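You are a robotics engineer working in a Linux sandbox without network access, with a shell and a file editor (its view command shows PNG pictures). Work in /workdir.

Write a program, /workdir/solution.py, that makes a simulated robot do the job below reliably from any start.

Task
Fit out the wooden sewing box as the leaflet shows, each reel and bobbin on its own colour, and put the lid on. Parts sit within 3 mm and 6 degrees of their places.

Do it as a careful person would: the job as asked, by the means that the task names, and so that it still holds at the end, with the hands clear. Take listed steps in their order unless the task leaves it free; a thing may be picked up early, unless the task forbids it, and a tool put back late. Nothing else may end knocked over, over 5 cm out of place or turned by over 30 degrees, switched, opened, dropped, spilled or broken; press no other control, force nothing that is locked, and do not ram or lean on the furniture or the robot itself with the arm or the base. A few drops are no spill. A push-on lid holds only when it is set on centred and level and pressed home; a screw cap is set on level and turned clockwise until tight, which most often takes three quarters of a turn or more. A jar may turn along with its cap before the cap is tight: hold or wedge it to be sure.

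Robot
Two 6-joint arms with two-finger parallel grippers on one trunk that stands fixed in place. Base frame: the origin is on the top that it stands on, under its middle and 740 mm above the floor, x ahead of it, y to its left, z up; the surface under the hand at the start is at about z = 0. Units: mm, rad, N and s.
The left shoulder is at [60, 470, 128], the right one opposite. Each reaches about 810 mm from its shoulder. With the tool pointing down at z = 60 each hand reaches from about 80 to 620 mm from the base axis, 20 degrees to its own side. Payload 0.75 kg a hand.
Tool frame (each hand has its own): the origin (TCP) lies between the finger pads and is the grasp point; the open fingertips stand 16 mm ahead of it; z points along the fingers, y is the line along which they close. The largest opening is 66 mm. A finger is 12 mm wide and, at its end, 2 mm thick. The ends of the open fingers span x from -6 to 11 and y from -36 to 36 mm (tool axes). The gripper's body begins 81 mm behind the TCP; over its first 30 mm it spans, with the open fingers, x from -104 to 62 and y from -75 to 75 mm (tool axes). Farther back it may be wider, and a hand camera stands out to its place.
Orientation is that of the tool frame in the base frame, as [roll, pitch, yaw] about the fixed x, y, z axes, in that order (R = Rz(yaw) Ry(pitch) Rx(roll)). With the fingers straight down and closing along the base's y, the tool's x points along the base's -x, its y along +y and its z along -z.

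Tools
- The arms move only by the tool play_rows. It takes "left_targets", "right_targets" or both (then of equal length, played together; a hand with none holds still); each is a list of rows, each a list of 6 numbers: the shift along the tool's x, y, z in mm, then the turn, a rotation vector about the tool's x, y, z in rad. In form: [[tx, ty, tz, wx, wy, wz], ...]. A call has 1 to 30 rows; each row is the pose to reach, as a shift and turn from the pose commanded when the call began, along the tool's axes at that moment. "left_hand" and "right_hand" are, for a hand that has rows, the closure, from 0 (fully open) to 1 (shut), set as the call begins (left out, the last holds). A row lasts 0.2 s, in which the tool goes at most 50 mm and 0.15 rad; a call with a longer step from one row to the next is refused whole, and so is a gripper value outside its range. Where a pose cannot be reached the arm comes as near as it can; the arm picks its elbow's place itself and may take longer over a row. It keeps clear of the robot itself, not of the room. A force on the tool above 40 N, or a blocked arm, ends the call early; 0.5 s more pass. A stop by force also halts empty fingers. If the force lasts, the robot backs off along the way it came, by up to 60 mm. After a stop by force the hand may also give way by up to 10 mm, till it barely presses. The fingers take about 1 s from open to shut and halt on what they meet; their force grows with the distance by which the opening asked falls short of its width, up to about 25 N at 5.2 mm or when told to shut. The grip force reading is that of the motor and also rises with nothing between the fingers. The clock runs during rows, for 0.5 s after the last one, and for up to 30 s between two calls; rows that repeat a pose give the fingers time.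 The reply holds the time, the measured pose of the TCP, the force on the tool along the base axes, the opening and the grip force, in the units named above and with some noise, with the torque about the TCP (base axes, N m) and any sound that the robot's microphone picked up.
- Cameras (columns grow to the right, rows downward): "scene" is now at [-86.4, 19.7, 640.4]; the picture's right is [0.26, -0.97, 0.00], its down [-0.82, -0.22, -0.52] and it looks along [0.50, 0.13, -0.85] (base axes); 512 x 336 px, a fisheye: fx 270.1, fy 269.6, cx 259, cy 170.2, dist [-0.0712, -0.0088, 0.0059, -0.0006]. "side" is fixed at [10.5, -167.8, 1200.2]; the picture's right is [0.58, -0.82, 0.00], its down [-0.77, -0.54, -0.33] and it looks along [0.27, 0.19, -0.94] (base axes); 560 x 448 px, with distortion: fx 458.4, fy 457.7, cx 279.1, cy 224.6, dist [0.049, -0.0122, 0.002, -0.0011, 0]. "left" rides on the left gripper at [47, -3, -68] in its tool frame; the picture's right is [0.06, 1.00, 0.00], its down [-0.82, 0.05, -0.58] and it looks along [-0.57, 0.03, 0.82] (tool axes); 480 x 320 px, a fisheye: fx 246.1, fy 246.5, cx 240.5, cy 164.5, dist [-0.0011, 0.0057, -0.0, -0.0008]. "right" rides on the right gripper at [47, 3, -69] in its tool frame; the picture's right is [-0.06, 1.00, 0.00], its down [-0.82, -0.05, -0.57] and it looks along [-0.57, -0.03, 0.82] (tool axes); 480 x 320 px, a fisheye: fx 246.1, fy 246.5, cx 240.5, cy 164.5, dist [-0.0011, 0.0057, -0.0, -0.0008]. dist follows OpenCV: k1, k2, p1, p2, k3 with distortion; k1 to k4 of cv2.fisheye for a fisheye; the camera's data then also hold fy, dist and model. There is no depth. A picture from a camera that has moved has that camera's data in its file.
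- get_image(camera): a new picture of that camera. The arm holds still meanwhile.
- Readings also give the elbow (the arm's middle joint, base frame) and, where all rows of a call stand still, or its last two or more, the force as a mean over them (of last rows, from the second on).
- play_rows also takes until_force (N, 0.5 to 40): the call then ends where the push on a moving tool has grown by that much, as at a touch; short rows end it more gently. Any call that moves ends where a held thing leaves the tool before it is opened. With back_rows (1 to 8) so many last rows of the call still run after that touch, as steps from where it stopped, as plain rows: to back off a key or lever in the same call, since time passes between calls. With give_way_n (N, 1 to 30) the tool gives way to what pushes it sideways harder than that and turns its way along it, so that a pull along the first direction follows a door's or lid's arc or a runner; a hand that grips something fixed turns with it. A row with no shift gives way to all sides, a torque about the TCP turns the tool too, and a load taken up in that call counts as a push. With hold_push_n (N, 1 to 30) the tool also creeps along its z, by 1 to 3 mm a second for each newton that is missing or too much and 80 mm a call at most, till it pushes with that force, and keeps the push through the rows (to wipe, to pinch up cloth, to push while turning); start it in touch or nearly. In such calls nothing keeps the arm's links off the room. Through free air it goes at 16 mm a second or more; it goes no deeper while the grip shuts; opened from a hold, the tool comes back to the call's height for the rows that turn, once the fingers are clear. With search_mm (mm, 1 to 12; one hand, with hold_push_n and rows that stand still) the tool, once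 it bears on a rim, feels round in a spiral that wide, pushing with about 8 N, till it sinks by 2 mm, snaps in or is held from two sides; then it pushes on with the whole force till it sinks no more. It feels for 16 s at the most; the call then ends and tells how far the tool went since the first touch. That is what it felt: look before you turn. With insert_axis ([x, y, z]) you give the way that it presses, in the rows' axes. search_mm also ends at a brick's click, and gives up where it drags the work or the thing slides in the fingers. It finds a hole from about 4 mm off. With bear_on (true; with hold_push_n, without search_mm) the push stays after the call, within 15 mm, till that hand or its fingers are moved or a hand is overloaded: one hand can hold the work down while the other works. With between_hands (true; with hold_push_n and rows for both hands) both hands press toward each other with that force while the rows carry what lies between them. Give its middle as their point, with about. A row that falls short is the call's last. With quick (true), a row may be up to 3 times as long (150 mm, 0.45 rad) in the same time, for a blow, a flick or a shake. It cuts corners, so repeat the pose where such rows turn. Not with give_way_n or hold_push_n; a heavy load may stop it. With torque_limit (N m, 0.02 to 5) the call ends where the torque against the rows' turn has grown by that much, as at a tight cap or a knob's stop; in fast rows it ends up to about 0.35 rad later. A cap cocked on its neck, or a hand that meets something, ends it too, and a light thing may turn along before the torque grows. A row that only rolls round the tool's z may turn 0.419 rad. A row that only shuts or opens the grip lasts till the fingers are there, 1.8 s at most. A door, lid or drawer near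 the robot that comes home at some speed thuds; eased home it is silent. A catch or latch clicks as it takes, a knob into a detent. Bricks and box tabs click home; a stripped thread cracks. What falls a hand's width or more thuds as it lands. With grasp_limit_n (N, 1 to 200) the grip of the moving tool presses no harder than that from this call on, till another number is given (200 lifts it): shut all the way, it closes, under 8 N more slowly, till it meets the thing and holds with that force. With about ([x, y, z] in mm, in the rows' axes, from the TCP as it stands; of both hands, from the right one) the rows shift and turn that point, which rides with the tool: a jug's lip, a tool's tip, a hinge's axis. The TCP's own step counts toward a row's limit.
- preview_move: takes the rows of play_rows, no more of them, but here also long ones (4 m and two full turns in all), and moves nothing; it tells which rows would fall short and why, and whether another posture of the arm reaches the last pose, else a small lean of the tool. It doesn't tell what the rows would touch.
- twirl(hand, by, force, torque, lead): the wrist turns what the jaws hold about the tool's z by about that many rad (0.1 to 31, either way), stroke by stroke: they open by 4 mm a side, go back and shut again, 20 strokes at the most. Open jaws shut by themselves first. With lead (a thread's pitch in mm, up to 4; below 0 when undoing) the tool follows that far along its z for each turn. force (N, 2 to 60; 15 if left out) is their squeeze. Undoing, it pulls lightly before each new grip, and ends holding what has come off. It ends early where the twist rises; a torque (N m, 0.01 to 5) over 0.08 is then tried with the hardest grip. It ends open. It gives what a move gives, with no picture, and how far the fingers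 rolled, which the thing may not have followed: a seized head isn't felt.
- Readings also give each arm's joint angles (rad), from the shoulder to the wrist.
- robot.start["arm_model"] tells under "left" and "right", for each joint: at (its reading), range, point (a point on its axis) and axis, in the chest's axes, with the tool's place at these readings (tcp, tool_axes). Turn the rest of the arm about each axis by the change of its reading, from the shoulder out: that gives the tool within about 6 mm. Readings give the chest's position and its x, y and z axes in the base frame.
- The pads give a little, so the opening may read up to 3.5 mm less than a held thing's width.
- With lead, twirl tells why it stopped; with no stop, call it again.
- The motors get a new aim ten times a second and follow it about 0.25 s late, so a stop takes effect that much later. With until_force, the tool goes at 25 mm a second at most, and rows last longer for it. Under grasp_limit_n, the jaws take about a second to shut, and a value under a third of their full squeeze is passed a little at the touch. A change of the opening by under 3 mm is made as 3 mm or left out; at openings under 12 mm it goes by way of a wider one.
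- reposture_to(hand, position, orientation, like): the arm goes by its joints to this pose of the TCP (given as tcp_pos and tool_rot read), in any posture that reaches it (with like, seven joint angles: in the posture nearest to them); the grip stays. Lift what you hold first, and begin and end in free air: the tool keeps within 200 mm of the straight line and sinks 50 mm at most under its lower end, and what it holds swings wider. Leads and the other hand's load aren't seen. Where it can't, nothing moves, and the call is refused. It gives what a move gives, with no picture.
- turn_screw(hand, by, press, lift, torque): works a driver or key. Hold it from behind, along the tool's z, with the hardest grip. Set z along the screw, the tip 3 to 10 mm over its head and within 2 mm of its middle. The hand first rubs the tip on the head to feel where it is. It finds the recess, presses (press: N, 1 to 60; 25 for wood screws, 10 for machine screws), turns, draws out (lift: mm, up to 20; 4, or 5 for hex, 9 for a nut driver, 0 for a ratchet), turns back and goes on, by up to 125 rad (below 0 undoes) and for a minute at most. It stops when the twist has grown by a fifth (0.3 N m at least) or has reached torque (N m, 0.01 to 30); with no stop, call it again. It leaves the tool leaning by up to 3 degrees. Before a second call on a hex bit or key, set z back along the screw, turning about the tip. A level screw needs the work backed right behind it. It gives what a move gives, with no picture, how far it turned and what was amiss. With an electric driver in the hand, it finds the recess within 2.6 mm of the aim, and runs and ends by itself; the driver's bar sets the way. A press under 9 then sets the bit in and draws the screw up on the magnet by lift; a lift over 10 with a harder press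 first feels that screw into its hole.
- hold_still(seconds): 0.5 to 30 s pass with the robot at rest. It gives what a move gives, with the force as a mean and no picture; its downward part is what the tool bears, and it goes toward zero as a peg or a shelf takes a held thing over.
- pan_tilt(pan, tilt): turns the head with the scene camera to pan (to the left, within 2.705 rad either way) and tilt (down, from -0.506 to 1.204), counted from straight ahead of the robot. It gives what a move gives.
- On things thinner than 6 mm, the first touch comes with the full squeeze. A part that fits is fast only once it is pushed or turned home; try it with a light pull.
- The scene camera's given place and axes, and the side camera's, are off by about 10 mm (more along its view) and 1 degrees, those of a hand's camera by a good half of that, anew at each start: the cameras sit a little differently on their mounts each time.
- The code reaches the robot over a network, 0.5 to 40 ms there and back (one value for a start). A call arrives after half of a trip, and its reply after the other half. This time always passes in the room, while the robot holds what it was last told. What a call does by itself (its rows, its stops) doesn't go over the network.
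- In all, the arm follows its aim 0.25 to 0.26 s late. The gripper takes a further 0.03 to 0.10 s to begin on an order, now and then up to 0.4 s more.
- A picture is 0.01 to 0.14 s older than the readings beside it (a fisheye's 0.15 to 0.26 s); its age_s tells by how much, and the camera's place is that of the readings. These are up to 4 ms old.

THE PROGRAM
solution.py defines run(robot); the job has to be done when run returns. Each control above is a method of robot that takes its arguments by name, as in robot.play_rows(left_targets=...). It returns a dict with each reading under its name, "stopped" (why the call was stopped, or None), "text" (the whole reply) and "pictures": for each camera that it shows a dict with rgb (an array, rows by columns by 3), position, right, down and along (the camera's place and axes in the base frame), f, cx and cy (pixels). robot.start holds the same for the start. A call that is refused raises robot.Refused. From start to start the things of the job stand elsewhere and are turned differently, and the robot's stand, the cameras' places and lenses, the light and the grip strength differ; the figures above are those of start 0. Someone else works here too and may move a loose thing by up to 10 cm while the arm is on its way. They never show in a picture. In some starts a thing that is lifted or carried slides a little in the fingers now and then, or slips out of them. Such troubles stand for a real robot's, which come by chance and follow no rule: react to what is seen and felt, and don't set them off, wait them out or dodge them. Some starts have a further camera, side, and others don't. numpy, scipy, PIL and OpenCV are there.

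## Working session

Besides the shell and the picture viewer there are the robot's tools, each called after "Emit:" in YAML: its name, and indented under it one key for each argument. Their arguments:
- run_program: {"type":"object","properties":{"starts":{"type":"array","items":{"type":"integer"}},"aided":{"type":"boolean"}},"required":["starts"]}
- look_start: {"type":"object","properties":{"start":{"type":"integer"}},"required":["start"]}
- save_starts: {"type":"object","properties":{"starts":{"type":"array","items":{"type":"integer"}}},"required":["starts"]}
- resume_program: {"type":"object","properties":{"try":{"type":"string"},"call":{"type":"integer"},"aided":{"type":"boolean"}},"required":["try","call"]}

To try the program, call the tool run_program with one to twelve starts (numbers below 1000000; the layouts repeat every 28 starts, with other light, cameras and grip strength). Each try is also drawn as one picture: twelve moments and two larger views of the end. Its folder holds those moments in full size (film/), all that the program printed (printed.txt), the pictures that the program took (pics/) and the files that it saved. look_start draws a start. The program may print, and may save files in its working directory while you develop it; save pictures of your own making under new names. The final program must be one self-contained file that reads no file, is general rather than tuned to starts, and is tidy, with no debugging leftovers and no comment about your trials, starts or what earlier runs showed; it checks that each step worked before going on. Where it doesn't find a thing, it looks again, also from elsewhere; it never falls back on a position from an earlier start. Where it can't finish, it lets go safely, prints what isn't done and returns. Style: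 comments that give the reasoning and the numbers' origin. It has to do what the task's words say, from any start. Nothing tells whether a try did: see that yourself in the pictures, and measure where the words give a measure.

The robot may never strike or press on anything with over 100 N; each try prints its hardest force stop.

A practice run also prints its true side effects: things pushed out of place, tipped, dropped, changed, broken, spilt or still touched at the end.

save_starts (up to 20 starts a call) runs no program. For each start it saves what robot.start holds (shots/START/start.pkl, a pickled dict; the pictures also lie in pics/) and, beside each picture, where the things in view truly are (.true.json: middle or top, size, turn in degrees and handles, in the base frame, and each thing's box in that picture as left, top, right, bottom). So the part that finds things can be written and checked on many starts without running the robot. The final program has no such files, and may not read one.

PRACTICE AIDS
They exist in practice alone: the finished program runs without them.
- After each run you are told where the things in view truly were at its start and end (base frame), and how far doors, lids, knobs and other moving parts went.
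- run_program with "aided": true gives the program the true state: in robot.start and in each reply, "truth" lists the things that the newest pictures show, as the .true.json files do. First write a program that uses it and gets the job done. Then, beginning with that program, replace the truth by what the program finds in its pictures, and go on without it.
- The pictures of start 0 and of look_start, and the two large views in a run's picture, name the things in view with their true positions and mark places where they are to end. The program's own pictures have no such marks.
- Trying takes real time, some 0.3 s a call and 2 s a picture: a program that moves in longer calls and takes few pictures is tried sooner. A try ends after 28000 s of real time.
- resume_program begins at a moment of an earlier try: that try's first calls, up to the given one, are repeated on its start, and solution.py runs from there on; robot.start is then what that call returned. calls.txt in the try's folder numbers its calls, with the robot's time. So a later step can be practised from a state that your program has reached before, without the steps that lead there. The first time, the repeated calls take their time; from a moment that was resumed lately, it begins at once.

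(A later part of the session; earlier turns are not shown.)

```bash
cd /workdir; cat src/h_room.py src/i_plan.py
```

```text
# ----------------------------------------------------------------------------------------------
# What stands in the room, and how near to it a pose takes the arm
# ----------------------------------------------------------------------------------------------
def hand_balls(opening):
    """Balls (x, y, z, radius) that cover the hand; those of the body hold 10 mm to spare."""
    balls = []
    for h in (0, 4, 9, 14, 20, 27, 34, 42, 50, 62, 75):
        k = min(h, 50)
        for x in np.linspace(-1.7 - 0.365 * k, 8.5 + 0.2 * k + 0.3 * (h - k), 3 + k // 12):
            for y in (0.1 * k, 2 + 0.45 * k):
                balls += [(x, sign * (opening / 2 + y), 16.5 - h, 0) for sign in (-1, 1)]
    balls += [(x, y, -98, 27) for x in (-12, 12) for y in (-58, -29, 0, 29, 58)]
    balls += [(46, 0, -82, 30), (-76, -12, -122, 42), (-76, 12, -122, 42), (-35, 0, -130, 45), (0, 0, -145, 50)]
    return np.array(balls, float)


def link_balls(side, T, q):
    """Balls that cover the wrist, the forearm and the upper arm for each pose T with joints q.

    The upper arm is a crook, whose corner stands out behind the robot when the arm folds."""
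    c, s, cos, sin = np.cos(q[:, 0]), np.sin(q[:, 0]), np.cos(q[:, 1]), np.sin(q[:, 1])
    corner, across = SHOULDER[side] + UPPER_ARM * np.c_[sin * c, sin * s, cos], 30 * np.c_[-s, c, 0 * c]
    elbow, wrist = corner + ELBOW_OUT * np.c_[cos * c, cos * s, -sin], T[:, :3, 3] - HAND * T[:, :3, 2]
    centres = [wrist + k * (elbow - wrist) for k in (0, 0.25, 0.5, 0.75, 1)] + [(corner + SHOULDER[side]) / 2]
    return np.stack(centres + [corner + across, corner - across], 1), np.array([50.0] * 6 + [32] * 2)


def arm_figure(side, T, q, opening):
    """An arm with its tool at T as a shape, for the other arm to see and to keep clear of."""
    s, sizes = Shape(), [((-30, 30), (-76, 76), (-118, -80)), ((20, 64), (-20, 20), (-110, -62)),
                         ((-105, 45), (-35, 35), (-165, -92)), ((-35, 35), (-35, 35), (-235, -160))]
    for low, high in ((0, 10), (10, 22), (22, 36), (36, 50), (50, 90)):
        h = min(high, 55)
        sizes += [((-2 - 0.365 * h, 9 + 0.2 * h), sorted((k * opening / 2, k * (opening / 2 + 2 + 0.45 * h))),
                   (17 - high, 17 - low)) for k in (-1, 1)]
    for size in sizes:
        s.block(*size, BLACK, 1, False).solid(*size)
    for x, y, z in apply(inv(T), link_balls(side, T[None], q[None])[0][0]):
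        s.post(x, y, (z - 40, z + 40), 40)
    return s, T


def outline_balls(part):
    """Points round the underside and the top of a part."""
    if part.round:
        a = np.arange(8) * np.pi / 4
        ring = part.width / 2 * np.c_[np.cos(a), np.sin(a)]
    else:
        x, y = part.solids[0][3:5]
        ring = np.array([(i, j) for i in np.linspace(-x, x, 13) for j in np.linspace(-y, y, 2 + int(y / 15))])
    return np.array([(*p, z, 0) for p in ring for z in (0, 2 * part.solids[0][5])])


def clearances(shape, T, P, radii):
    """For each set of balls in P (sets x balls x 3), its distance from each solid of a shape, up to 30 mm."""
    S, Q = np.array(shape.solids), apply(inv(T), np.nan_to_num(P))
    half = S[:, 3:6] + S[:, 6:] * (1, 1, 0)
    reach = radii[:, None] + 30
    sets, balls = np.nonzero(((Q > (S[:, :3] - half).min(0) - reach) & (Q < (S[:, :3] + half).max(0) + reach)).all(2))
    result = np.full((len(P), len(S)), 30.0)
    if len(sets):
        x, y, z = (np.abs(Q[sets, balls, k:k + 1] - S[:, k]).astype(np.float32) - S[:, k + 3].astype(np.float32)
                   for k in range(3))
        level = np.hypot(np.maximum(x, 0), np.maximum(y, 0)) + np.minimum(np.maximum(x, y), 0) - S[:, 6].astype(np.float32)
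        d = np.hypot(np.maximum(level, 0), np.maximum(z, 0)) + np.minimum(np.maximum(level, z), 0)
        which, first = np.unique(sets, return_index=True)
        result[which] = np.minimum(np.minimum.reduceat(d - radii[balls, None], first), 30)
    return result


class Room:
    def __init__(self, rig):
        self.rig, self.kit = rig, kit()
        self.box, self.rack = Thing("box", BOX), Thing("rack", RACK)
        self.board, self.leaflet = Thing("board", BOARD), Thing("leaflet", LEAFLET)
        self.walls, self.refused = {}, []
        # By how many mm the fingers open wider than a part, and a plan may cut into the hand's spare room.
        self.gap, self.daring = 15, 0
        # The table, and the mast of the robot's head, which leans back from its foot.
        self.ground = Shape().solid((-900, 900), (-900, 900), (-100, 0))
        self.ground.post(10, 0, (0, 130), 52).post(-20, 0, (0, 700), 45)
        self.feet = Shape().turned(10, 0, [(52, 0), (52, 30), (30, 30), (30, 300), (0, 300)], BLACK, 1)
        for x, y, _ in SHOULDER.values():
            self.feet.post(x, y, (0, 8), 102).post(x, y, (0, 75), 67).post(x, y, (0, 190), 62)
            self.feet.turned(x, y, [(102, 0), (102, 8), (67, 8), (62, 190), (0, 190)], BLACK, 1)

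    def things(self, but=()):
        """All things whose places are known; what sits in the box goes with it."""
        self.box.T = self.rig.box()
        for thing in self.kit:
            if thing.seated:
                thing.T = self.box.T @ thing.seat
        return [t for t in (self.box, self.rack, self.board, self.leaflet, *self.walls.values(), *self.kit)
                if t.T is not None and t not in but]

    def scene(self, but=()):
        return [(t.shape, t.T) for t in self.things(but)]

    def distances(self, P, radii, but=(), more=()):
        scene = [(self.ground, np.eye(4)), *self.scene(but), *more]
        return np.hstack([clearances(shape, T, P, radii) for shape, T in scene])

    def hand_distances(self, side, T, q, balls, but=(), more=()):
        """The distance from every solid for each pose T of a hand covered by these balls."""
        P = T[:, None, :3, 3] + np.einsum("nij,bj->nbi", T[:, :3, :3], balls[:, :3])
        links, radii = link_balls(side, T, q)
        return np.c_[self.distances(np.concatenate([P, links], 1), np.r_[balls[:, 3], radii], but, more),
                     clearances(self.feet, np.eye(4), P, balls[:, 3])]


# ----------------------------------------------------------------------------------------------
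# Choosing a grasp
# ----------------------------------------------------------------------------------------------
# The point between the pads that takes a part: the blades' middle, 7.5 mm from their tips.
PAD = np.array([3.0, 0.0, 9.0])
# A carried part's underside passes 12 mm over the box's rim.
CARRY_LEVEL = RIM + 12
TILTS = np.array([0, 8, -8, 16, -16, 24, -24, 32, -32, 40, -40, 46, -46, 52]) * DEG


def opening_to_take(room, part):
    return min(part.width + room.gap, FULL_OPENING)


def opening_to_leave(part):
    return part.width + 4


def above(T, thing_T):
    """The tool's pose T, raised till the part that it holds at thing_T can be carried."""
    return T + np.outer([0, 0, 1, 0], [0, 0, 0, 1]) * max(CARRY_LEVEL - thing_T[2, 3], 25)


def grasps(part, holds=None, tilts=TILTS, shallow=False):
    """Poses of the tool on a part [grasp, alike, 4, 4] and their costs.

    Poses that are alike differ by a turn of the part that makes no difference to it.
    A shallow grasp, 4 mm nearer to the tips, keeps them off the table under a lying part."""
    if part.round:
        spins = [np.arange(24) * np.pi / 12]
    else:
        spins = [(a, a + np.pi) for a in (np.arange(12) * np.pi / 12 if part is LID else (0,))]
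    poses, costs = [], []
    for rank, (x, z) in enumerate(holds or part.holds):
        for tilt in tilts:
            R = pointing(0, tilt)
            G = pose((x, 0, z) - R @ (PAD + 4 * UP * shallow), R)
            poses += [[flat_pose(0, 0, 0, a) @ G for a in alike] for alike in spins]
            # The camera measures a held part best from a little to the side.
            costs += [12 * (tilt - 3 * DEG) ** 2 * (2 if tilt < 0 else 1) + (abs(x) / 15 if x else rank)] * len(spins)
    return np.array(poses), np.array(costs)


def squared(part, T):
    """A round part's pose, spun so that its y axis is level: pads that close along y are level then."""
    if not part.round or lean(T) < 0.05:
        return T
    y = unit(np.cross(UP, T[:3, 2]))
    return pose(T[:3, 3], np.stack([np.cross(y, T[:3, 2]), y, T[:3, 2]], 1))


def pose_costs(room, side, tools, thing, thing_T, opening, more=(), least=0.5, stretch=0):
    """What speaks against each of many tool poses at a part; infinite where the arm can't work so.

    stretch weighs against a straight elbow, with which the tool jumps about by 2.5 mm from aim to aim."""
    T = tools.reshape(-1, 4, 4)
    lifted = above(T, thing_T)
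    q, q_lifted = room.rig.joints(side, T), room.rig.joints(side, lifted)
    spare = np.minimum(slack(side, q), slack(side, q_lifted))
    for refused_side, refused in room.refused:
        alike = (norm(T[:, :3, 3] - refused[:3, 3], axis=1) < 20) & (norm(T[:, :3, :3] - refused[:3, :3], axis=(1, 2)) < 0.4)
        spare[alike & (side == refused_side)] = -1
    cost, ok = np.full(len(T), np.inf), np.flatnonzero(spare > 0.02)
    if len(ok):
        d = room.hand_distances(side, T[ok], q[ok], hand_balls(opening), [thing], more)
        # As a folded arm lifts, its elbow swings back toward the wall; that gets 5 mm more.
        links = link_balls(side, lifted[ok], q_lifted[ok])
        d = np.hstack([d] + [clearances(wall.shape, wall.T, *links) - 5 for wall in room.walls.values()])
        cost[ok] = (np.maximum(7 - d, 0) ** 2).sum(1) / 5 + np.maximum(20 - d, 0).sum(1) / 100
        cost[ok] += 150 * np.maximum(0.2 - spare[ok], 0) ** 2 + 0.05 * q[ok, 5] ** 2
        cost[ok] += stretch * np.maximum(1.25 - q[ok, 2], 0) ** 2 + 20 * np.minimum(q[ok, 1] + 0.35, 0) ** 2
        cost[ok[d.min(1) < least - room.daring]] = np.inf
    return cost.reshape(tools.shape[:-2])


def leave_costs(room, side, tools, thing, goal, onto, least=0.5):
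    """What speaks against each of many tool poses for leaving a thing at goal."""
    part = thing.shape
    if onto != "seat":
        return pose_costs(room, side, tools, thing, goal, opening_to_leave(part), least=least)
    stretch = 12 if part.round else 25 if part is LID else 50
    return pose_costs(room, side, tools, thing, goal, opening_to_leave(part), least=least, stretch=stretch) \
        + 40 * lean(goal) + 2 * (goal[2, 3] - thing.seat[2, 3] - part.leaves[0][2, 3])


class Plan:
    """Take a thing with the tool at take (in the thing's axes), and bring it to goal with the tool at leave.

    There it is fitted in its "seat", set on the "table", or passed to the other "hand"."""

    def __init__(self, cost, side, take, leave, goal, onto):
        self.cost, self.side, self.take, self.leave, self.goal, self.onto = cost, side, take, leave, goal, onto


def plans(room, thing, start, goals, onto, sides=("left", "right"), more=(), **kinds):
    """The ways to bring a thing from start to one of the goals in one grasp, the best first."""
    part, found, lying = thing.shape, [], lean(start) > 1
    G, base = grasps(part, shallow=lying and part.width < 25, **kinds)
    flip = pose((0, 0, part.height), rot((np.pi, 0, 0)))
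    for side in sides:
        for turn in (np.eye(4), flip) if part.flips and lying else (np.eye(4),):
            take = pose_costs(room, side, start @ turn @ G, thing, start, opening_to_take(room, part), more)
            ok = np.flatnonzero(np.isfinite(take.min(1)))
            for goal in goals if len(ok) else ():
                leave = leave_costs(room, side, goal @ G[ok], thing, goal, onto) + base[ok, None] / (1 if onto == "seat" else 4)
                for i, row in zip(ok, leave):
                    k = take[i].argmin()
                    found += [Plan(take[i, k] + row[j], side, turn @ G[i, k], G[i, j], goal, onto)
                              for j in np.argsort(row)[:2] if np.isfinite(row[j])]
    return sorted(found, key=lambda p: p.cost)


def seat_goals(room, thing):
    return [room.rig.box() @ thing.seat @ leave for leave in thing.shape.leaves]


def cheapest(options):
    return options[0].cost if options else np.inf


def free_spots(room, thing, sides, count):
    """Places on the table with room for the hand round them, which these arms reach at their ease."""
    spots = np.array([(x, y, 30.0) for x in range(140, 480, 20) for y in range(-320, 500, 20)])
    room_left = room.distances(spots[:, None], np.array([40.0]), [thing])[:, 1:].min(1)
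    cost = np.where(room_left > thing.shape.width / 2 - 10, (30 - room_left) / 10, np.inf)
    for side in sides:
        cost += np.maximum(np.abs(norm((spots - SHOULDER[side])[:, :2], axis=1) - 390) - 70, 0) / 25
    chosen = []
    while len(chosen) < count and np.isfinite(cost.min()):
        chosen.append(spots[cost.argmin(), :2])
        cost[norm(spots[:, :2] - chosen[-1], axis=1) < 55] = np.inf
    return chosen


def by_table(room, thing, start, side, count=6):
    """The best first move for standing a round part on the table, from where this arm can seat it."""
    best, seat = None, seat_goals(room, thing)
    goals = [flat_pose(*p) for p in free_spots(room, thing, {side, "left" if start[1, 3] > 0 else "right"}, count)]
    firsts = plans(room, thing, start, goals, "table")
    for goal in goals:
        first = next((p for p in firsts if p.goal is goal), None)
        if first and (best is None or first.cost < best.cost):
            first.cost += cheapest(plans(room, thing, goal, seat, "seat", [side])) + 6
            best = first if best is None or first.cost < best.cost else best
    return [best] if best and np.isfinite(best.cost) else []


def by_turning(room, thing, start):
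    """The best move for laying a lying part down where, and pointing so that, it can be stood up."""
    part, side = thing.shape, "left" if start[1, 3] > -30 else "right"
    spots, goals = free_spots(room, thing, [side], 3), []
    for p in spots:
        for yaw in np.arange(8) * np.pi / 4:
            goal = flat_pose(*p, part.width / 2, yaw) @ pose((-part.height / 2, 0, 0), rot((0, np.pi / 2, 0)))
            goals.append((cheapest(plans(room, thing, goal, [flat_pose(*p)], "table", [side], tilts=TILTS[-5:])), goal))
    goals = [goal for cost, goal in sorted(goals, key=lambda g: g[0])[:6] if np.isfinite(cost)]
    holds = [(0, part.height * k) for k in (0.5, 0.3, 0.7)[:3 if part.height > 30 else 1]]
    tilts = np.add.outer((-90, 90), np.arange(-48, 49, 4)).ravel() * DEG
    return plans(room, thing, start, goals, "table", holds=holds, tilts=tilts)


def by_hand(room, thing, start, side):
    """The best first move for passing a divider in the air to the arm on this side."""
    part, giver, best = thing.shape, "left" if side == "right" else "right", None
    goals = [flat_pose(x, 0, CARRY_LEVEL + 20, np.pi / 2) for x in (260, 330, 400)]
    ends = [(k * (part.half_length - 22), part.holds[0][1]) for k in (-1, 1)]
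    firsts = plans(room, thing, start, goals, "hand", [giver], holds=ends)
    # The giver has to lean well away toward its own side, to leave room for the taker.
    for first in sorted(firsts, key=lambda p: p.cost - 0.2 * abs(apply(p.goal @ p.leave, (0, 0, -100))[1]))[:14]:
        T = first.goal @ first.leave
        figure = arm_figure(giver, T, room.rig.joints(giver, T), opening_to_leave(part))
        first.cost += cheapest(plans(room, thing, first.goal, seat_goals(room, thing), "seat", [side], [figure]))
        best = first if best is None or first.cost < best.cost else best
    return [best] if best and np.isfinite(best.cost) else []


def next_move(room, thing):
    """The best next move that brings a thing toward its seat, or None."""
    part, start, seats = thing.shape, squared(thing.shape, thing.T), seat_goals(room, thing)
    options = plans(room, thing, start, seats, "seat")[:1] if lean(start) < (0.1 if part.round else 1) else []
    G, base = grasps(part)
    ease = {side: min((leave_costs(room, side, seat @ G, thing, seat, "seat").min(1) + base).min() for seat in seats)
            for side in SHOULDER}
    for side in sorted(ease, key=ease.get):
        # A second grasp is a risk of its own: it pays only if it eases the seating by much.
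        if ease[side] + 10 < cheapest(options) and part is not LID:
            options += by_table(room, thing, start, side) if part.round else by_hand(room, thing, start, side)
            options.sort(key=lambda p: p.cost)
    if not options and part.round:
        options = by_turning(room, thing, start) if lean(start) > 1 else plans(room, thing, start, seats, "seat")
    return options[0] if options else None
```

```bash
cd /workdir; cat src/j_worker.py
```

```text
# ----------------------------------------------------------------------------------------------
# Moving the hands about and measuring with their cameras
# ----------------------------------------------------------------------------------------------
PARK = {"left": pose((320, 420, 240), pointing()), "right": pose((320, -420, 240), pointing())}


def camera_pose(target, azimuth, slant, distance):
    """The tool's pose for a look at target: toward azimuth, slant off the vertical, from that far.

    The camera looks 35 degrees off the fingers; the target comes 12 degrees off its axis, clear of them."""
    R = pointing(azimuth, slant - 23 * DEG)
    ray = np.array([np.cos(azimuth) * np.sin(slant), np.sin(azimuth) * np.sin(slant), -np.cos(slant)])
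    return pose(target - ray * distance - R @ (47, 0, -68.5), R)


def bearing(side, point):
    return np.arctan2(point[1] - SHOULDER[side][1], point[0] - SHOULDER[side][0])


def spacing_for(shape):
    return 1.3 if getattr(shape, "round", False) else 2.5


def in_axes(R, info):
    """An information matrix for a thing's own axes R, along the room's axes."""
    R = np.kron(np.eye(2), R[:3, :3])
    return R @ info @ R.T


def between_pads(hold):
    """A divider's pose in the tool's axes, put square to the flat pads and midway between them."""
    x, y = unit(hold[:3, 0] * (1, 0, 1)), np.array([0, np.sign(hold[1, 1]), 0])
    return pose(hold[:3, 3] * (1, 0, 1), np.stack([x, y, np.cross(x, y)], 1))


class Worker:
    def __init__(self, robot):
        self.robot, self.rig = robot, Rig()
        self.room = Room(self.rig)
        self.arms = {side: Arm(robot, self.rig, side) for side in SHOULDER}
        self.arms["left"].mate, self.arms["right"].mate = self.arms["right"], self.arms["left"]

    def figure(self, arm):
        return arm_figure(arm.side, arm.tool, arm.q, arm.width)

    def clearance(self, arm, T, q):
        """The least distance of the arm and its load from anything, for each pose T with joints q."""
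        balls = hand_balls(arm.width)
        if arm.held:
            load = outline_balls(arm.held.shape)
            balls = np.vstack([balls, np.c_[apply(arm.hold, load[:, :3]), load[:, 3]]])
        # The other arm gets 17 mm more: its errors add to this one's, and its figure is rough.
        shape, place = self.figure(arm.mate)
        shape.solids = np.array(shape.solids) + (0, 0, 0, 0, 0, 17, 17)
        return self.room.hand_distances(arm.side, T, q, balls, [arm.held], [(shape, place)]).min(1)

    def arch(self, arm, start, end, margin, count):
        """A way between two sets of joint angles, arched as high as it takes to keep a margin; or None."""
        s = np.linspace(0, 1, 41)[:, None]
        low, high = np.minimum(RANGE[arm.side][0], start), np.maximum(RANGE[arm.side][1], start)
        arches = [(0, 0), (0, 0.12), (0.12, 0.12), (0, 0.35), (0.06, 0), (0.25, -0.15), (0.25, 0.3), (0.5, -0.35), (0.55, 0)]
        for steep, (shoulder, elbow) in itertools.product((1.5, 6), arches[:count]):
            arch = np.minimum(1, steep * np.sin(np.pi * s)) * (0, -shoulder, -elbow, 0, shoulder + elbow, 0)
            path = np.clip(start + s * (end - start) + arch, low, high)
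            tools = np.array([self.rig.tool(arm.side, q) for q in path])
            d = self.clearance(arm, tools, path)
            gone = np.r_[0, np.cumsum(norm(np.diff(tools[:, :3, 3], axis=0), axis=1))]
            # Where the way begins or ends closer than the margin, it only has to gain room from there.
            ramp = np.minimum(d[0] + gone / 10, d[-1] + (gone[-1] - gone) / 10) - 1
            if (d > np.minimum(margin, ramp)).all() and (count == len(arches) or d[-1] > margin):
                return path
        return None

    def route(self, arm, T):
        """The joints' way to T, or None. If need be the arm swings round in an upright posture, clear of the wall."""
        start, end = arm.q, self.rig.joints(arm.side, T)
        if not np.isfinite(end).all():
            return None
        half, inward = (start + end) / 2, -0.5 * np.sign(SHOULDER[arm.side][1])
        detours = [[]] + [[np.array([waist, shoulder, elbow, 0, np.pi - shoulder - elbow, roll]) for waist, roll in stops]
                          for shoulder, elbow in ((-0.05, 1.55), (0.15, 1.25), (-0.25, 1.6), (0.1, 1.75))
                          for stops in ([half[[0, 5]]], [start[[0, 5]], end[[0, 5]]], [(inward, start[5]), (inward, end[5])])]
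        # 8 mm to spare; or else 3, or as much as the arm has now.
        for margin in (8, min(3, self.clearance(arm, arm.tool[None], start[None])[0] - 1)):
            for stops in detours:
                path = start[None]
                for stop in [*stops, end]:
                    leg = self.arch(arm, path[-1], stop, margin, 9 if stop is end else 4)
                    if leg is None:
                        break
                    path = np.vstack([path, leg[1:]])
                else:
                    return path
        return None

    def travel(self, arm, T, rest=3, **options):
        path = self.route(arm, T)
        if path is None:
            raise Trouble("there is no clear way for the " + arm.side + " arm")
        arm.tweak = np.eye(4)
        arm.follow(path, 42, rest, **options)
        self.carry(arm)

    def carry(self, arm):
        if arm.held:
            arm.held.T = arm.tool @ arm.hold

    def rise(self, arm, rest=0):
        """Lift the hand straight up, till it and its load are over the box's rim."""
        lowest = apply(arm.tool, PAD)[2] - 9
        if arm.held:
            lowest = min(lowest, apply(arm.tool @ arm.hold, outline_balls(arm.held.shape)[:, :3])[:, 2].min())
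        lift = CARRY_LEVEL - lowest
        while lift > 3 and slack(arm.side, arm.joints(raised(arm.tool, lift))) < -0.02:
            lift -= 3
        if lift > 3:
            arm.line(raised(arm.tool, lift), 25, rest)
        self.carry(arm)

    def park(self, arm):
        if norm(arm.tool[:3, 3] - PARK[arm.side][:3, 3]) > 40:
            self.rise(arm)
            self.travel(arm, PARK[arm.side], 0)

    def go_and_look(self, arm, poses, slide=0):
        """A picture from the first of these tool poses that the arm can get to, or None."""
        self.rise(arm)
        poses = np.array(poses)
        q = self.rig.joints(arm.side, poses)
        ok = np.flatnonzero(slack(arm.side, q) > 0.04)
        for i in ok[self.clearance(arm, poses[ok], q[ok]) > 18][:4] if len(ok) else ():
            try:
                self.travel(arm, poses[i], **arm.opened(FULL_OPENING))
                return self.look(arm, slide)
            except Trouble:
                continue
        return None

    def look(self, arm, slide=0):
        """A picture, placed by the box if enough of that is in it."""
        view = arm.look()
        self.carry(arm)
        view.others = [self.figure(arm.mate)]
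        view.box_fit = see_box(self.rig, arm, view, self.room.scene([self.room.box]) + view.others, slide)
        return view

    def fit(self, thing, views, guess, prior, reaches, begin=None):
        """Fit a thing to pictures. Seen from the side, a held one has to do without a known backdrop."""
        others, shape = self.room.scene([thing]), thing.shape
        return Fit(lambda T: [visible_edges(v, shape, T, others + v.others, spacing_for(shape), v.from_the_side)
                              for v in views], guess, prior, reaches, begin)

    def swung(self, thing, view, tool, guess):
        """The guess for a held thing, after the swing and slide between the pads that suits a side view best."""
        others, pad, span = self.room.scene([thing]) + view.others, tool @ pose(PAD), np.linspace(-1, 1, 81)
        for swings, along, up in ((24 * span, [0], 9 * span[::5]), (1.2 * span[::10], [0], 3 * span[::10]), ([0], 15 * span, [0])):
            edges = visible_edges(view, thing.shape, guess, others, 3 if len(up) > 1 else 1.5, True)
            if len(along) > 1:
                # Only the ends and the notches tell of a slide along the thing.
                across = np.abs(edges.D[:, 0]) < 0.5
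                edges = Edges(view, edges.P[across], edges.D[across], edges.change[across])
            if len(edges) > 20:
                slips = np.array(list(itertools.product(swings, along, up)))
                poses = np.array([shifted(pad @ pose(R=rot((0, a * DEG, 0))) @ inv(pad) @ guess, guess[:3, :3] @ (x, 0, z))
                                  for a, x, z in slips])
                moves = view.project(np.einsum("nij,ej->nei", poses[:, :3, :3], edges.P) + poses[:, None, :3, 3])
                score = edges.suits(guess, 70, moves - edges.where(guess)[0]) - np.abs(slips) @ (0.002, 0.006, 0.006)
                guess = poses[score.argmax()]
        return guess

    def slid(self, thing, view, guess, reach):
        """The guess, slid across the picture by up to reach mm to where the thing's edges suit best."""
        edges = visible_edges(view, thing.shape, guess, self.room.scene([thing]) + view.others, spacing_for(thing.shape))
        pixels = min(reach * view.f / norm(guess[:3, 3] - view.T[:3, 3]), 30)
        return edges.slid(guess, round(pixels)) if len(edges) > 10 else guess

    def refit(self, thing, views, spread):
        """Measure a thing at rest anew, within some spread (mm) of where it was.

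        Returns whether it is there; None if the pictures don't tell."""
        tipped = 0.05 < lean(thing.T) < 1.4
        turn = (0.08, 0.08, 0.05) if tipped else (0.012, 0.012, 0.05) if lean(thing.T) < 1 else (0.04, 0.04, 0.15)
        prior = information((spread, spread, 2), turn)
        fits = [self.fit(thing, views, thing.T, prior, (4, 3, 2), begin)
                for begin in (thing.T, self.slid(thing, views[-1], thing.T, 1.5 * spread))]
        fit = max(fits, key=lambda f: f.share)
        note("refit", thing.name, fit.count, fit.share, gap(fit.T, thing.T)[:3])
        if fit.count < 15 or fit.share < 0.35:
            return False if fit.count > 40 and fit.share < 0.15 else None
        thing.T = fit.T
        return True

    def stands(self, thing, view):
        """Whether a view shows a large thing within some 8 mm of its place on the table."""
        prior = information((4, 4, 1), (0.005, 0.005, 0.04))
        fits = [self.fit(thing, [view], thing.T, prior, (6, 4, 2), T) for T in (thing.T, self.slid(thing, view, thing.T, 8))]
        note("stands", [(fit.count, round(fit.share, 2)) for fit in fits])
        return any(fit.count < 30 or fit.share > 0.38 for fit in fits)

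    def measure_load(self, arm, helper=None, fresh=False):
        """Look at what the hand holds. Returns the pictures; the helper's shows a long thing from the side."""
        thing, part, eyes = arm.held, arm.held.shape, [arm, helper] if helper else [arm]
        if not arm.holds(part):
            raise Trouble("the " + thing.name + " has slipped from the fingers")
        views = [self.look(eye) for eye in eyes]
        for eye, view in zip(eyes, views):
            anchor(self.rig, eye, view)
            view.from_the_side = eye is helper
        tool = views[0].T @ inv(self.rig.mount(arm.side))
        guess = tool @ (between_pads(arm.first_hold) if part.flat and arm.width < 10 else arm.first_hold)
        # The pads fix the thing along their y; along x and z, and about y, it can slip.
        close = information((1.5, 0.6, 1.5), (0.02, 0.02, 0.01)) if fresh else information((0.4, 0.3, 0.4), 0.006)
        loose = in_axes(tool, information((4, 0.6, 4), (0.03, 0.12, 0.01)))
        if helper:
            guess = self.swung(thing, views[1], tool, guess)
            close = information((1.5, 0.4, 1.5), (0.006, 0.02, 0.006))
        fit = kept = moved = self.fit(thing, views, guess, in_axes(tool, close), (4, 3, 2))
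        # Chance may suit a few edges better elsewhere, so it takes a clear gain to believe in a slip.
        if kept.share < 0.62 and not helper:
            begins = [guess, self.slid(thing, views[0], guess, 8), raised(guess, -5)]
            begins += [tool @ pose(PAD, rot((0, a, 0))) @ pose(-PAD) @ arm.first_hold
                       for a in np.outer((1, 2, 3, 4.5, 6), (-0.06, 0.06)).ravel() if kept.share < 0.5]
            moved = max((self.fit(thing, views, guess, loose, (8, 5, 3, 2), T) for T in begins), key=lambda f: f.share)
            if moved.share > max(kept.share + 0.2, 0.55):
                fit = moved
        note("load", kept.count, kept.share, moved.share, gap(inv(tool) @ fit.T, arm.first_hold) * (1, 1, 1, 57, 57, 57), "w", arm.width)
        if fit.share > 0.25:
            arm.hold = inv(tool) @ fit.T
            if fresh or helper or fit is not kept:
                arm.first_hold = arm.hold
        self.carry(arm)
        return views
```

```bash
cd /workdir; cat src/l_job.py
```

```text
# ----------------------------------------------------------------------------------------------
# The job
# ----------------------------------------------------------------------------------------------
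def rise_of(part, T):
    """The height of a part's underside at T; of a divider or the lid, that of its highest corner."""
    return T[2, 3] + (0 if part.round else np.abs(T[2, :2]) @ part.solids[0][3:5])


class Job(Finder):
    def approach(self, arm, thing, plan, more=()):
        """Bring the open hand over a thing and look again. Returns whether the plan still suits."""
        part, start = thing.shape, squared(thing.shape, thing.T)
        target = start @ plan.take
        try:
            self.rise(arm)
            self.travel(arm, above(target, start), **arm.opened(opening_to_take(self.room, part)))
            if not arm.reaches(target):
                raise Trouble("the hand would come too near to the robot")
        except Trouble as trouble:
            note("refused", trouble)
            self.room.refused.append((arm.side, target))
            return False
        view = self.look(arm)
        thing.T = start
        if not more:
            self.notice(view, [thing] if part.round else ())
        # The rack's turn may have been settled only now, which swaps a divider's ends.
        if norm(gap(thing.T, start)[3:]) > 0.3:
            return False
        if not self.refit(thing, [view], 7):
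            if not more:
                thing.lose()
                self.notice(view)
            return False
        before, now = (pose_costs(self.room, arm.side, T @ plan.take, thing, T, opening_to_take(self.room, part), more)
                       for T in (start, thing.T))
        return np.isfinite(now) and now < before + 6

    def grasp(self, arm, thing, plan):
        """Go down round the thing, shut the fingers, and check that they hold it."""
        part = thing.shape
        arm.come_down(raised(thing.T @ plan.take, 6))
        if self.refit(thing, [self.look(arm)], 2) is False:
            if not arm.mate.held:
                thing.lose()
            raise Trouble("the " + thing.name + " has been moved")
        target = thing.T @ plan.take
        arm.creep(np.eye(4), target, 1.2)
        off = gap(arm.tool, target)[:3]
        arm.grip(0)
        note("grasp", off, arm.width)
        if not arm.holds(part):
            self.let_go(arm, opening_to_take(self.room, part))
            thing.score = 0.0
            raise Trouble("the fingers missed the " + thing.name)
        # The pads centre the thing. From here on its axes are those in which it will be left.
        hold = inv(arm.tool) @ thing.T
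        hold[1, 3] -= (hold @ plan.take)[1, 3]
        arm.held, arm.plan, thing.handled = thing, plan, True
        arm.hold = arm.first_hold = hold @ plan.take @ inv(plan.leave)

    def choose(self, thing):
        """The best next move for a thing, of those whose poses the robot allows; a tight one if there is no other."""
        room = self.room
        for room.gap, room.daring in ((15, 0), (7, 0), (7, 3)):
            for _ in range(25):
                plan = next_move(room, thing)
                if plan is None:
                    break
                poses = squared(thing.shape, thing.T) @ plan.take, plan.goal @ plan.leave
                refused = [(plan.side, T) for T in poses if not self.arms[plan.side].reaches(T, False)]
                if not refused:
                    return plan
                note("preview refused", plan.cost)
                room.refused += refused
        room.refused.clear()
        thing.score = 0.0
        raise Trouble("no hand can get at the " + thing.name)

    def take(self, thing):
        """Find a thing and pick it up. Returns the arm that holds it, or None if that needs another go."""
        part = thing.shape
        for _ in range(3):
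            if thing.T is None:
                self.seek(thing)
            if thing.T is not None and part.round and (part.shiny or lean(thing.T) > 0.06 or thing.score < part.clear):
                self.study(thing)
            if thing.T is not None:
                break
        else:
            raise Trouble("the " + thing.name + " is not to be found")
        plan = self.choose(thing)
        note("==", thing.name, plan.side, plan.onto, plan.cost, thing.T[:3, 3], lean(thing.T))
        arm = self.arms[plan.side]
        self.park(arm.mate)
        if not self.approach(arm, thing, plan):
            return None
        self.grasp(arm, thing, plan)
        self.lift(arm)
        return arm

    def lift(self, arm):
        """Lift what the hand has just taken. If the rack comes along with a divider, put it back and try again.

        Leant outward by over the slot's play of 2.5 degrees, a divider jams; leant inward, it sheds the rack."""
        rack, start, foot = self.room.rack, arm.tool, arm.held.T[:3, 3]
        racked = arm.held in dict(self.groups(rack)[0]) if rack.T is not None else False
        for inward in (2 * DEG, 4 * DEG, 6 * DEG):
            if racked:
                turn = rack.T[:3, 0] * inward * round(apply(inv(rack.T), foot)[1] / 32)
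                arm.line(pose(foot, rot(turn)) @ pose(-foot) @ start, 8)
            self.rise(arm, 3)
            view = self.measure_load(arm, fresh=True)[0]
            if not racked or inward > 5 * DEG or self.stands(rack, view):
                return
            arm.come_down(raised(start, 20))
            arm.creep(np.eye(4), start, 2)

    def let_go(self, arm, opening, seated=False):
        self.carry(arm)
        arm.grip(opening)
        if arm.held:
            arm.held.seated, arm.held = seated, None
        self.rise(arm, 3)

    def post_helper(self, arm):
        """Bring the other hand's camera to where it sees the held thing from the side, and the box with it."""
        helper, part, seat = arm.mate, arm.held.shape, self.rig.box() @ arm.held.seat
        toward, lens = bearing(helper.side, seat[:3, 3]), self.lens[helper.side]
        options = np.array(list(itertools.product(toward + np.arange(-6, 7) * 0.25, np.array([50, 60, 68]) * DEG,
                                                  (230, 270, 320), (70, 95, 120))))
        poses = np.array([camera_pose(np.r_[seat[:2, 3], z], *option) for *option, z in options])
        outline = outline_balls(part)[:, :3]
        P = np.vstack([apply(raised(seat, part.gate + 11), outline), apply(raised(seat, 15), outline)])
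        shown = np.array([lens.sees(lens.pixels(apply(inv(T @ self.rig.mount(helper.side)), P))).mean() for T in poses])
        azimuth, slant, distance, _ = options.T
        cost = 3 * np.cos(azimuth - heading(seat)) ** 2 + abs(azimuth - toward) / 2 + distance / 100 - 2 * slant - 8 * shown
        poses = poses[np.argsort(cost)]
        for _ in range(3):
            view = self.go_and_look(helper, poses)
            note("helper", view and view.box_fit and view.box_fit.share)
            if view is None or view.box_fit:
                break
            poses = poses[norm(poses[:, :3, 3] - helper.tool[:3, 3], axis=1) > 50]
        return helper if view and view.box_fit else None

    def respin(self, arm, goals, onto):
        """Choose among goals for the held thing as it now sits in the fingers, and a turn about its axis.

        Returns the goal's index; the thing's axes are turned to suit."""
        thing, part = arm.held, arm.held.shape
        spins = np.array([flat_pose(0, 0, 0, a) for a in np.arange(0, 6.28, np.pi / 12 if part.round else np.pi)])
        cost = np.array([leave_costs(self.room, arm.side, goal @ spins @ inv(arm.hold), thing, goal, onto, -1.5) for goal in goals])
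        note("spin", cost[0, 0], cost.min(1))
        cost[:, 0] -= 3
        if not np.isfinite(cost.min()):
            raise Trouble("there is no room for the hand as it holds the " + thing.name)
        i, k = np.unravel_index(cost.argmin(), cost.shape)
        arm.hold, arm.first_hold = arm.hold @ inv(spins[k]), arm.first_hold @ inv(spins[k])
        return i

    def arrive(self, arm):
        """Carry the held thing to above its seat, and make sure that the box is still there.

        Returns the arm that watches, if any, and where the thing is to be let go."""
        thing = arm.held
        for attempt in range(3):
            self.rise(arm)
            self.park(arm.mate)
            goals = seat_goals(self.room, thing)
            choice = self.respin(arm, goals, "seat")
            self.travel(arm, above(goals[choice] @ inv(arm.hold), goals[choice]))
            view = self.measure_load(arm)[0]
            helper = None if thing.shape.round else self.post_helper(arm)
            fits = [v.box_fit for v in (self.measure_load(arm, helper) if helper else [view]) if v.box_fit]
            note("arrive", [(f.count, round(f.share, 2)) for f in fits])
            if any(fit.share > (0.66 if thing.shape is not LID else 0.58) - 0.1 * attempt for fit in fits):
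                return helper, thing.shape.leaves[choice]
            self.find_box_again()
        raise Trouble("the box is not where it should be")

    def height(self, arm):
        """How far the held thing is above its seat."""
        self.carry(arm)
        off = inv(self.rig.box() @ arm.held.seat) @ arm.held.T
        note("off", off[:3, 3], rotvec(off) / DEG, arm.force)
        return rise_of(arm.held.shape, off)

    def centre(self, arm, goal):
        """Steer the held thing, at the height that it has, to within 0.8 mm of a goal. Returns the miss."""
        for strides in range(9):
            miss = gap(goal, arm.tool @ arm.hold)
            if norm(miss[:2]) < 0.8 or strides == 8:
                note("centre", strides, miss[:3])
                return norm(miss[:2])
            arm.creep(arm.hold, raised(goal, -miss[2]))

    def press_home(self, arm, helper, at):
        """Lower a divider that is in its slots, or the lid, till it bears on its seat. Returns whether it does."""
        height = self.height(arm)
        for sway in (0, 0.6, 1.2, 1.8):
            # Halfway down, the notches of two dividers meet: that takes short strides again.
            if height > 30 and not sway:
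                arm.creep(arm.hold, at(27), 3)
            if height < 15 or arm.creep(arm.hold, at(min(height, 22) - 7), 1, sway):
                arm.creep(arm.hold, at(-3), 2.5 - sway, sway)
            self.measure_load(arm, helper)
            height = self.height(arm)
            if height < 2:
                return True
            if height > arm.held.shape.free:
                break
            arm.line(at(height + 3) @ inv(arm.hold), 8, 1)
        return False

    def insert(self, arm):
        """Fit the held thing in its seat and let go."""
        thing, part = arm.held, arm.held.shape
        helper, leave = self.arrive(arm)

        def at(height):
            return self.rig.box() @ thing.seat @ pose(UP * height, leave[:3, :3])

        # A long thing tips in the fingers if one end is caught, so it is tried less far past its gate.
        end, bite = leave[2, 3], 9 if part.round else 5
        for attempt in range(6 if part.round else 10):
            arm.come_down(at(max(part.gate, end) + (8 if part.round else 11)) @ inv(arm.hold))
            self.measure_load(arm, helper)
            self.height(arm)
            arm.creep(arm.hold, at(max(part.gate - bite, end)), 1, min(0.4 * attempt, 1.5))
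            if not part.round:
                self.measure_load(arm, helper)
            if self.height(arm) > part.free:
                continue
            if part.flat:
                arm.creep(arm.hold, at(part.gate - 13), 2)
                self.measure_load(arm, helper)
                if self.height(arm) > part.free - 3:
                    continue
            if part.round and end < part.gate - bite:
                arm.creep(arm.hold, at(end), 3)
            # Nothing guides a wide part as it falls the last few mm: off centre it lands on its ring.
            if part.width > 40 and self.centre(arm, at(end)) > 1.4 + 0.3 * attempt:
                continue
            if part.round or self.press_home(arm, helper, at):
                note("attempts", attempt + 1)
                return self.let_go(arm, opening_to_leave(part), True)
        raise Trouble("the " + thing.name + " would not go in")

    def set_down(self, arm, goal):
        """Stand or lay the held thing on the table; going 3 mm too low makes sure that it is down."""
        thing = arm.held
        if lean(goal) < 0.1:
            self.respin(arm, [goal], "table")
        self.travel(arm, above(goal @ inv(arm.hold), goal))
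        self.measure_load(arm)
        if not arm.reaches(goal @ inv(arm.hold)):
            raise Trouble("the hand would come too near to the robot")
        arm.come_down(raised(goal, 12) @ inv(arm.hold))
        arm.creep(arm.hold, raised(goal, -3), 2)
        self.let_go(arm, min(thing.shape.width + 12, FULL_OPENING))
        thing.T, thing.score = goal, 0.7
        self.notice(self.look(arm))

    def hand_over(self, giver, goal):
        """Pass the held thing to the other hand."""
        thing, taker = giver.held, giver.mate
        self.park(taker)
        self.travel(giver, goal @ inv(giver.hold))
        self.measure_load(giver)
        more = [self.figure(giver)]
        options = plans(self.room, thing, thing.T, seat_goals(self.room, thing), "seat", [taker.side], more)
        if not options or not self.approach(taker, thing, options[0], more):
            raise Trouble("the other hand can't take the " + thing.name)
        self.grasp(taker, thing, options[0])
        giver.grip(opening_to_take(self.room, thing.shape))
        giver.held = None
        giver.line(giver.tool @ pose((0, 0, -50)), 20)
        self.park(giver)
        self.measure_load(taker, fresh=True)

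    def deliver(self, arm):
        """Bring the held thing where the arm's plan wants it."""
        thing, plan = arm.held, arm.plan
        if plan.onto == "table":
            return self.set_down(arm, plan.goal)
        if plan.onto == "hand":
            self.hand_over(arm, plan.goal)
            return self.deliver(arm.mate)
        self.insert(arm)
        self.inspect(thing, [self.look(arm)])

    def sits(self, thing, views):
        """Whether these views together show a thing in its seat: True, False, or None if they leave it open."""
        part, seat = thing.shape, self.rig.box() @ thing.seat
        prior = information((3, 3, 1.5), 0.08 if part.round else 0.02)
        fit = max((self.fit(thing, views, raised(seat, dz), prior, (4, 3, 2)) for dz in (0, 4, 8)),
                  key=lambda f: f.share - 0.01 * (f.T[2, 3] - seat[2, 3]))
        exact = self.fit(thing, views, seat, information(0.3, 0.005), (3, 2))
        off = inv(seat) @ fit.T
        aside = norm(apply(off, UP * part.height / 2)[:2])
        note("sits", thing.name, len(views), fit.count, fit.share, exact.share, aside, rise_of(part, off), lean(off) / DEG)
        # Just inside the task's 3 mm and 6 degrees. A thing that rests on anything is off by more.
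        if fit.count > 20 and fit.share > 0.45 and aside < 2.8 and rise_of(part, off) < 2.5 and lean(off) < 5.5 * DEG:
            return True
        return False if fit.count > 60 and (fit.share > max(0.45, exact.share + 0.12) or exact.share < 0.2) else None

    def inspect(self, thing, first):
        """Make sure that a thing sits, with up to four views if the first don't show it. One that doesn't is loose again."""
        part, views, verdict = thing.shape, [], None
        more = self.close_views(apply(self.rig.box() @ thing.seat, UP * part.height), 200 + part.half_length / 2, 30)
        for count, view in enumerate(itertools.chain(first, more), 1):
            if view.box_seen is not None:
                views.append(view)
            for seen in views:
                seen.T = self.rig.box() @ inv(seen.box_seen)
            scene = self.room.scene([thing])
            views = [v for v in views if self.in_view(v, part, self.rig.box() @ thing.seat, scene + v.others) > 0.2]
            # A wide part has play in its ring, and one view can't tell its height from its place.
            if count >= len(first) and len(views) > (part.width > 40):
                verdict = self.sits(thing, views)
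            if verdict or len(views) > 3:
                break
        if verdict is False:
            thing.seated, thing.T, thing.score = False, self.rig.box() @ thing.seat, 0.0

    def put_aside(self, arm):
        """Change the arm's plan: the held thing goes onto the table, to be taken anew."""
        thing, part = arm.held, arm.held.shape
        for place in free_spots(self.room, thing, [arm.side], 8):
            goals = [flat_pose(*place, 0, yaw) for yaw in np.arange(12) * np.pi / 6]
            cost = pose_costs(self.room, arm.side, np.array(goals) @ inv(arm.hold), thing, goals[0], part.width + 12)
            if np.isfinite(cost.min()):
                arm.plan = Plan(0, arm.side, None, None, goals[cost.argmin()], "table")
                return

    def recover(self):
        """After trouble, lift the hands clear and see what they still hold."""
        for arm in self.arms.values():
            try:
                arm.play([arm.aim])
                if arm.held and not arm.holds(arm.held.shape):
                    self.carry(arm)
                    arm.held.lose()
                    arm.held = None
                self.rise(arm)
                if arm.held:
                    self.measure_load(arm)
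                    self.rise(arm)
            except Trouble:
                continue

    def holder(self):
        return next((arm for arm in self.arms.values() if arm.held), None)

    def fit_in(self, thing):
        """Take a thing to its seat, by way of the table or the other hand if need be. Returns whether it sits."""
        troubles = 0
        for _ in range(20):
            if thing.seated or troubles > (7 if self.holder() else 4):
                break
            try:
                arm = self.holder() or self.take(thing)
                if arm:
                    self.deliver(arm)
            except Trouble as trouble:
                note("TROUBLE", trouble)
                print(trouble)
                troubles += 1
                self.recover()
                if self.holder() and (troubles > 3 or thing.shape.round and troubles % 2 == 0):
                    self.put_aside(self.holder())
        if self.holder():
            raise Trouble("the " + thing.name + " can't be put down")
        return thing.seated

    def fit_all(self, things):
        """Fit these things in their order and look them over; what doesn't sit then gets a second go."""
        for _ in range(2):
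            for thing in things:
                TAG[0] = thing.name
                if not self.fit_in(thing) and not thing.shape.round:
                    return False
            TAG[0] = "review"
            views = list(itertools.islice(self.close_views(apply(self.rig.box(), UP * 30), 250, 20), 2))
            for thing in [t for t in things if t.seated]:
                self.inspect(thing, views)
            if all(thing.seated for thing in things):
                return True
        return False

    def work(self):
        *parts, lid = self.room.kit
        self.get_ready()
        self.sweep(np.ones(len(TABLE_POINTS), np.float32), lambda: all(t.score > t.shape.clear for t in parts[3:]))
        for large in (self.room.board, lid, self.room.rack):
            self.examine(large)
        if self.fit_all(parts[:3]) and self.fit_all(parts):
            self.fit_all([lid])


def run(robot):
    job = Job(robot)
    try:
        job.work()
    except Trouble as trouble:
        print(trouble)
    for arm in job.arms.values():
        try:
            job.park(arm)
        except Trouble as trouble:
            print(trouble)
    left = [thing.name for thing in job.room.kit if not thing.seated]
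    print("Not done: " + ", ".join(left) if left else "The box is fitted out and its lid is on.")
```

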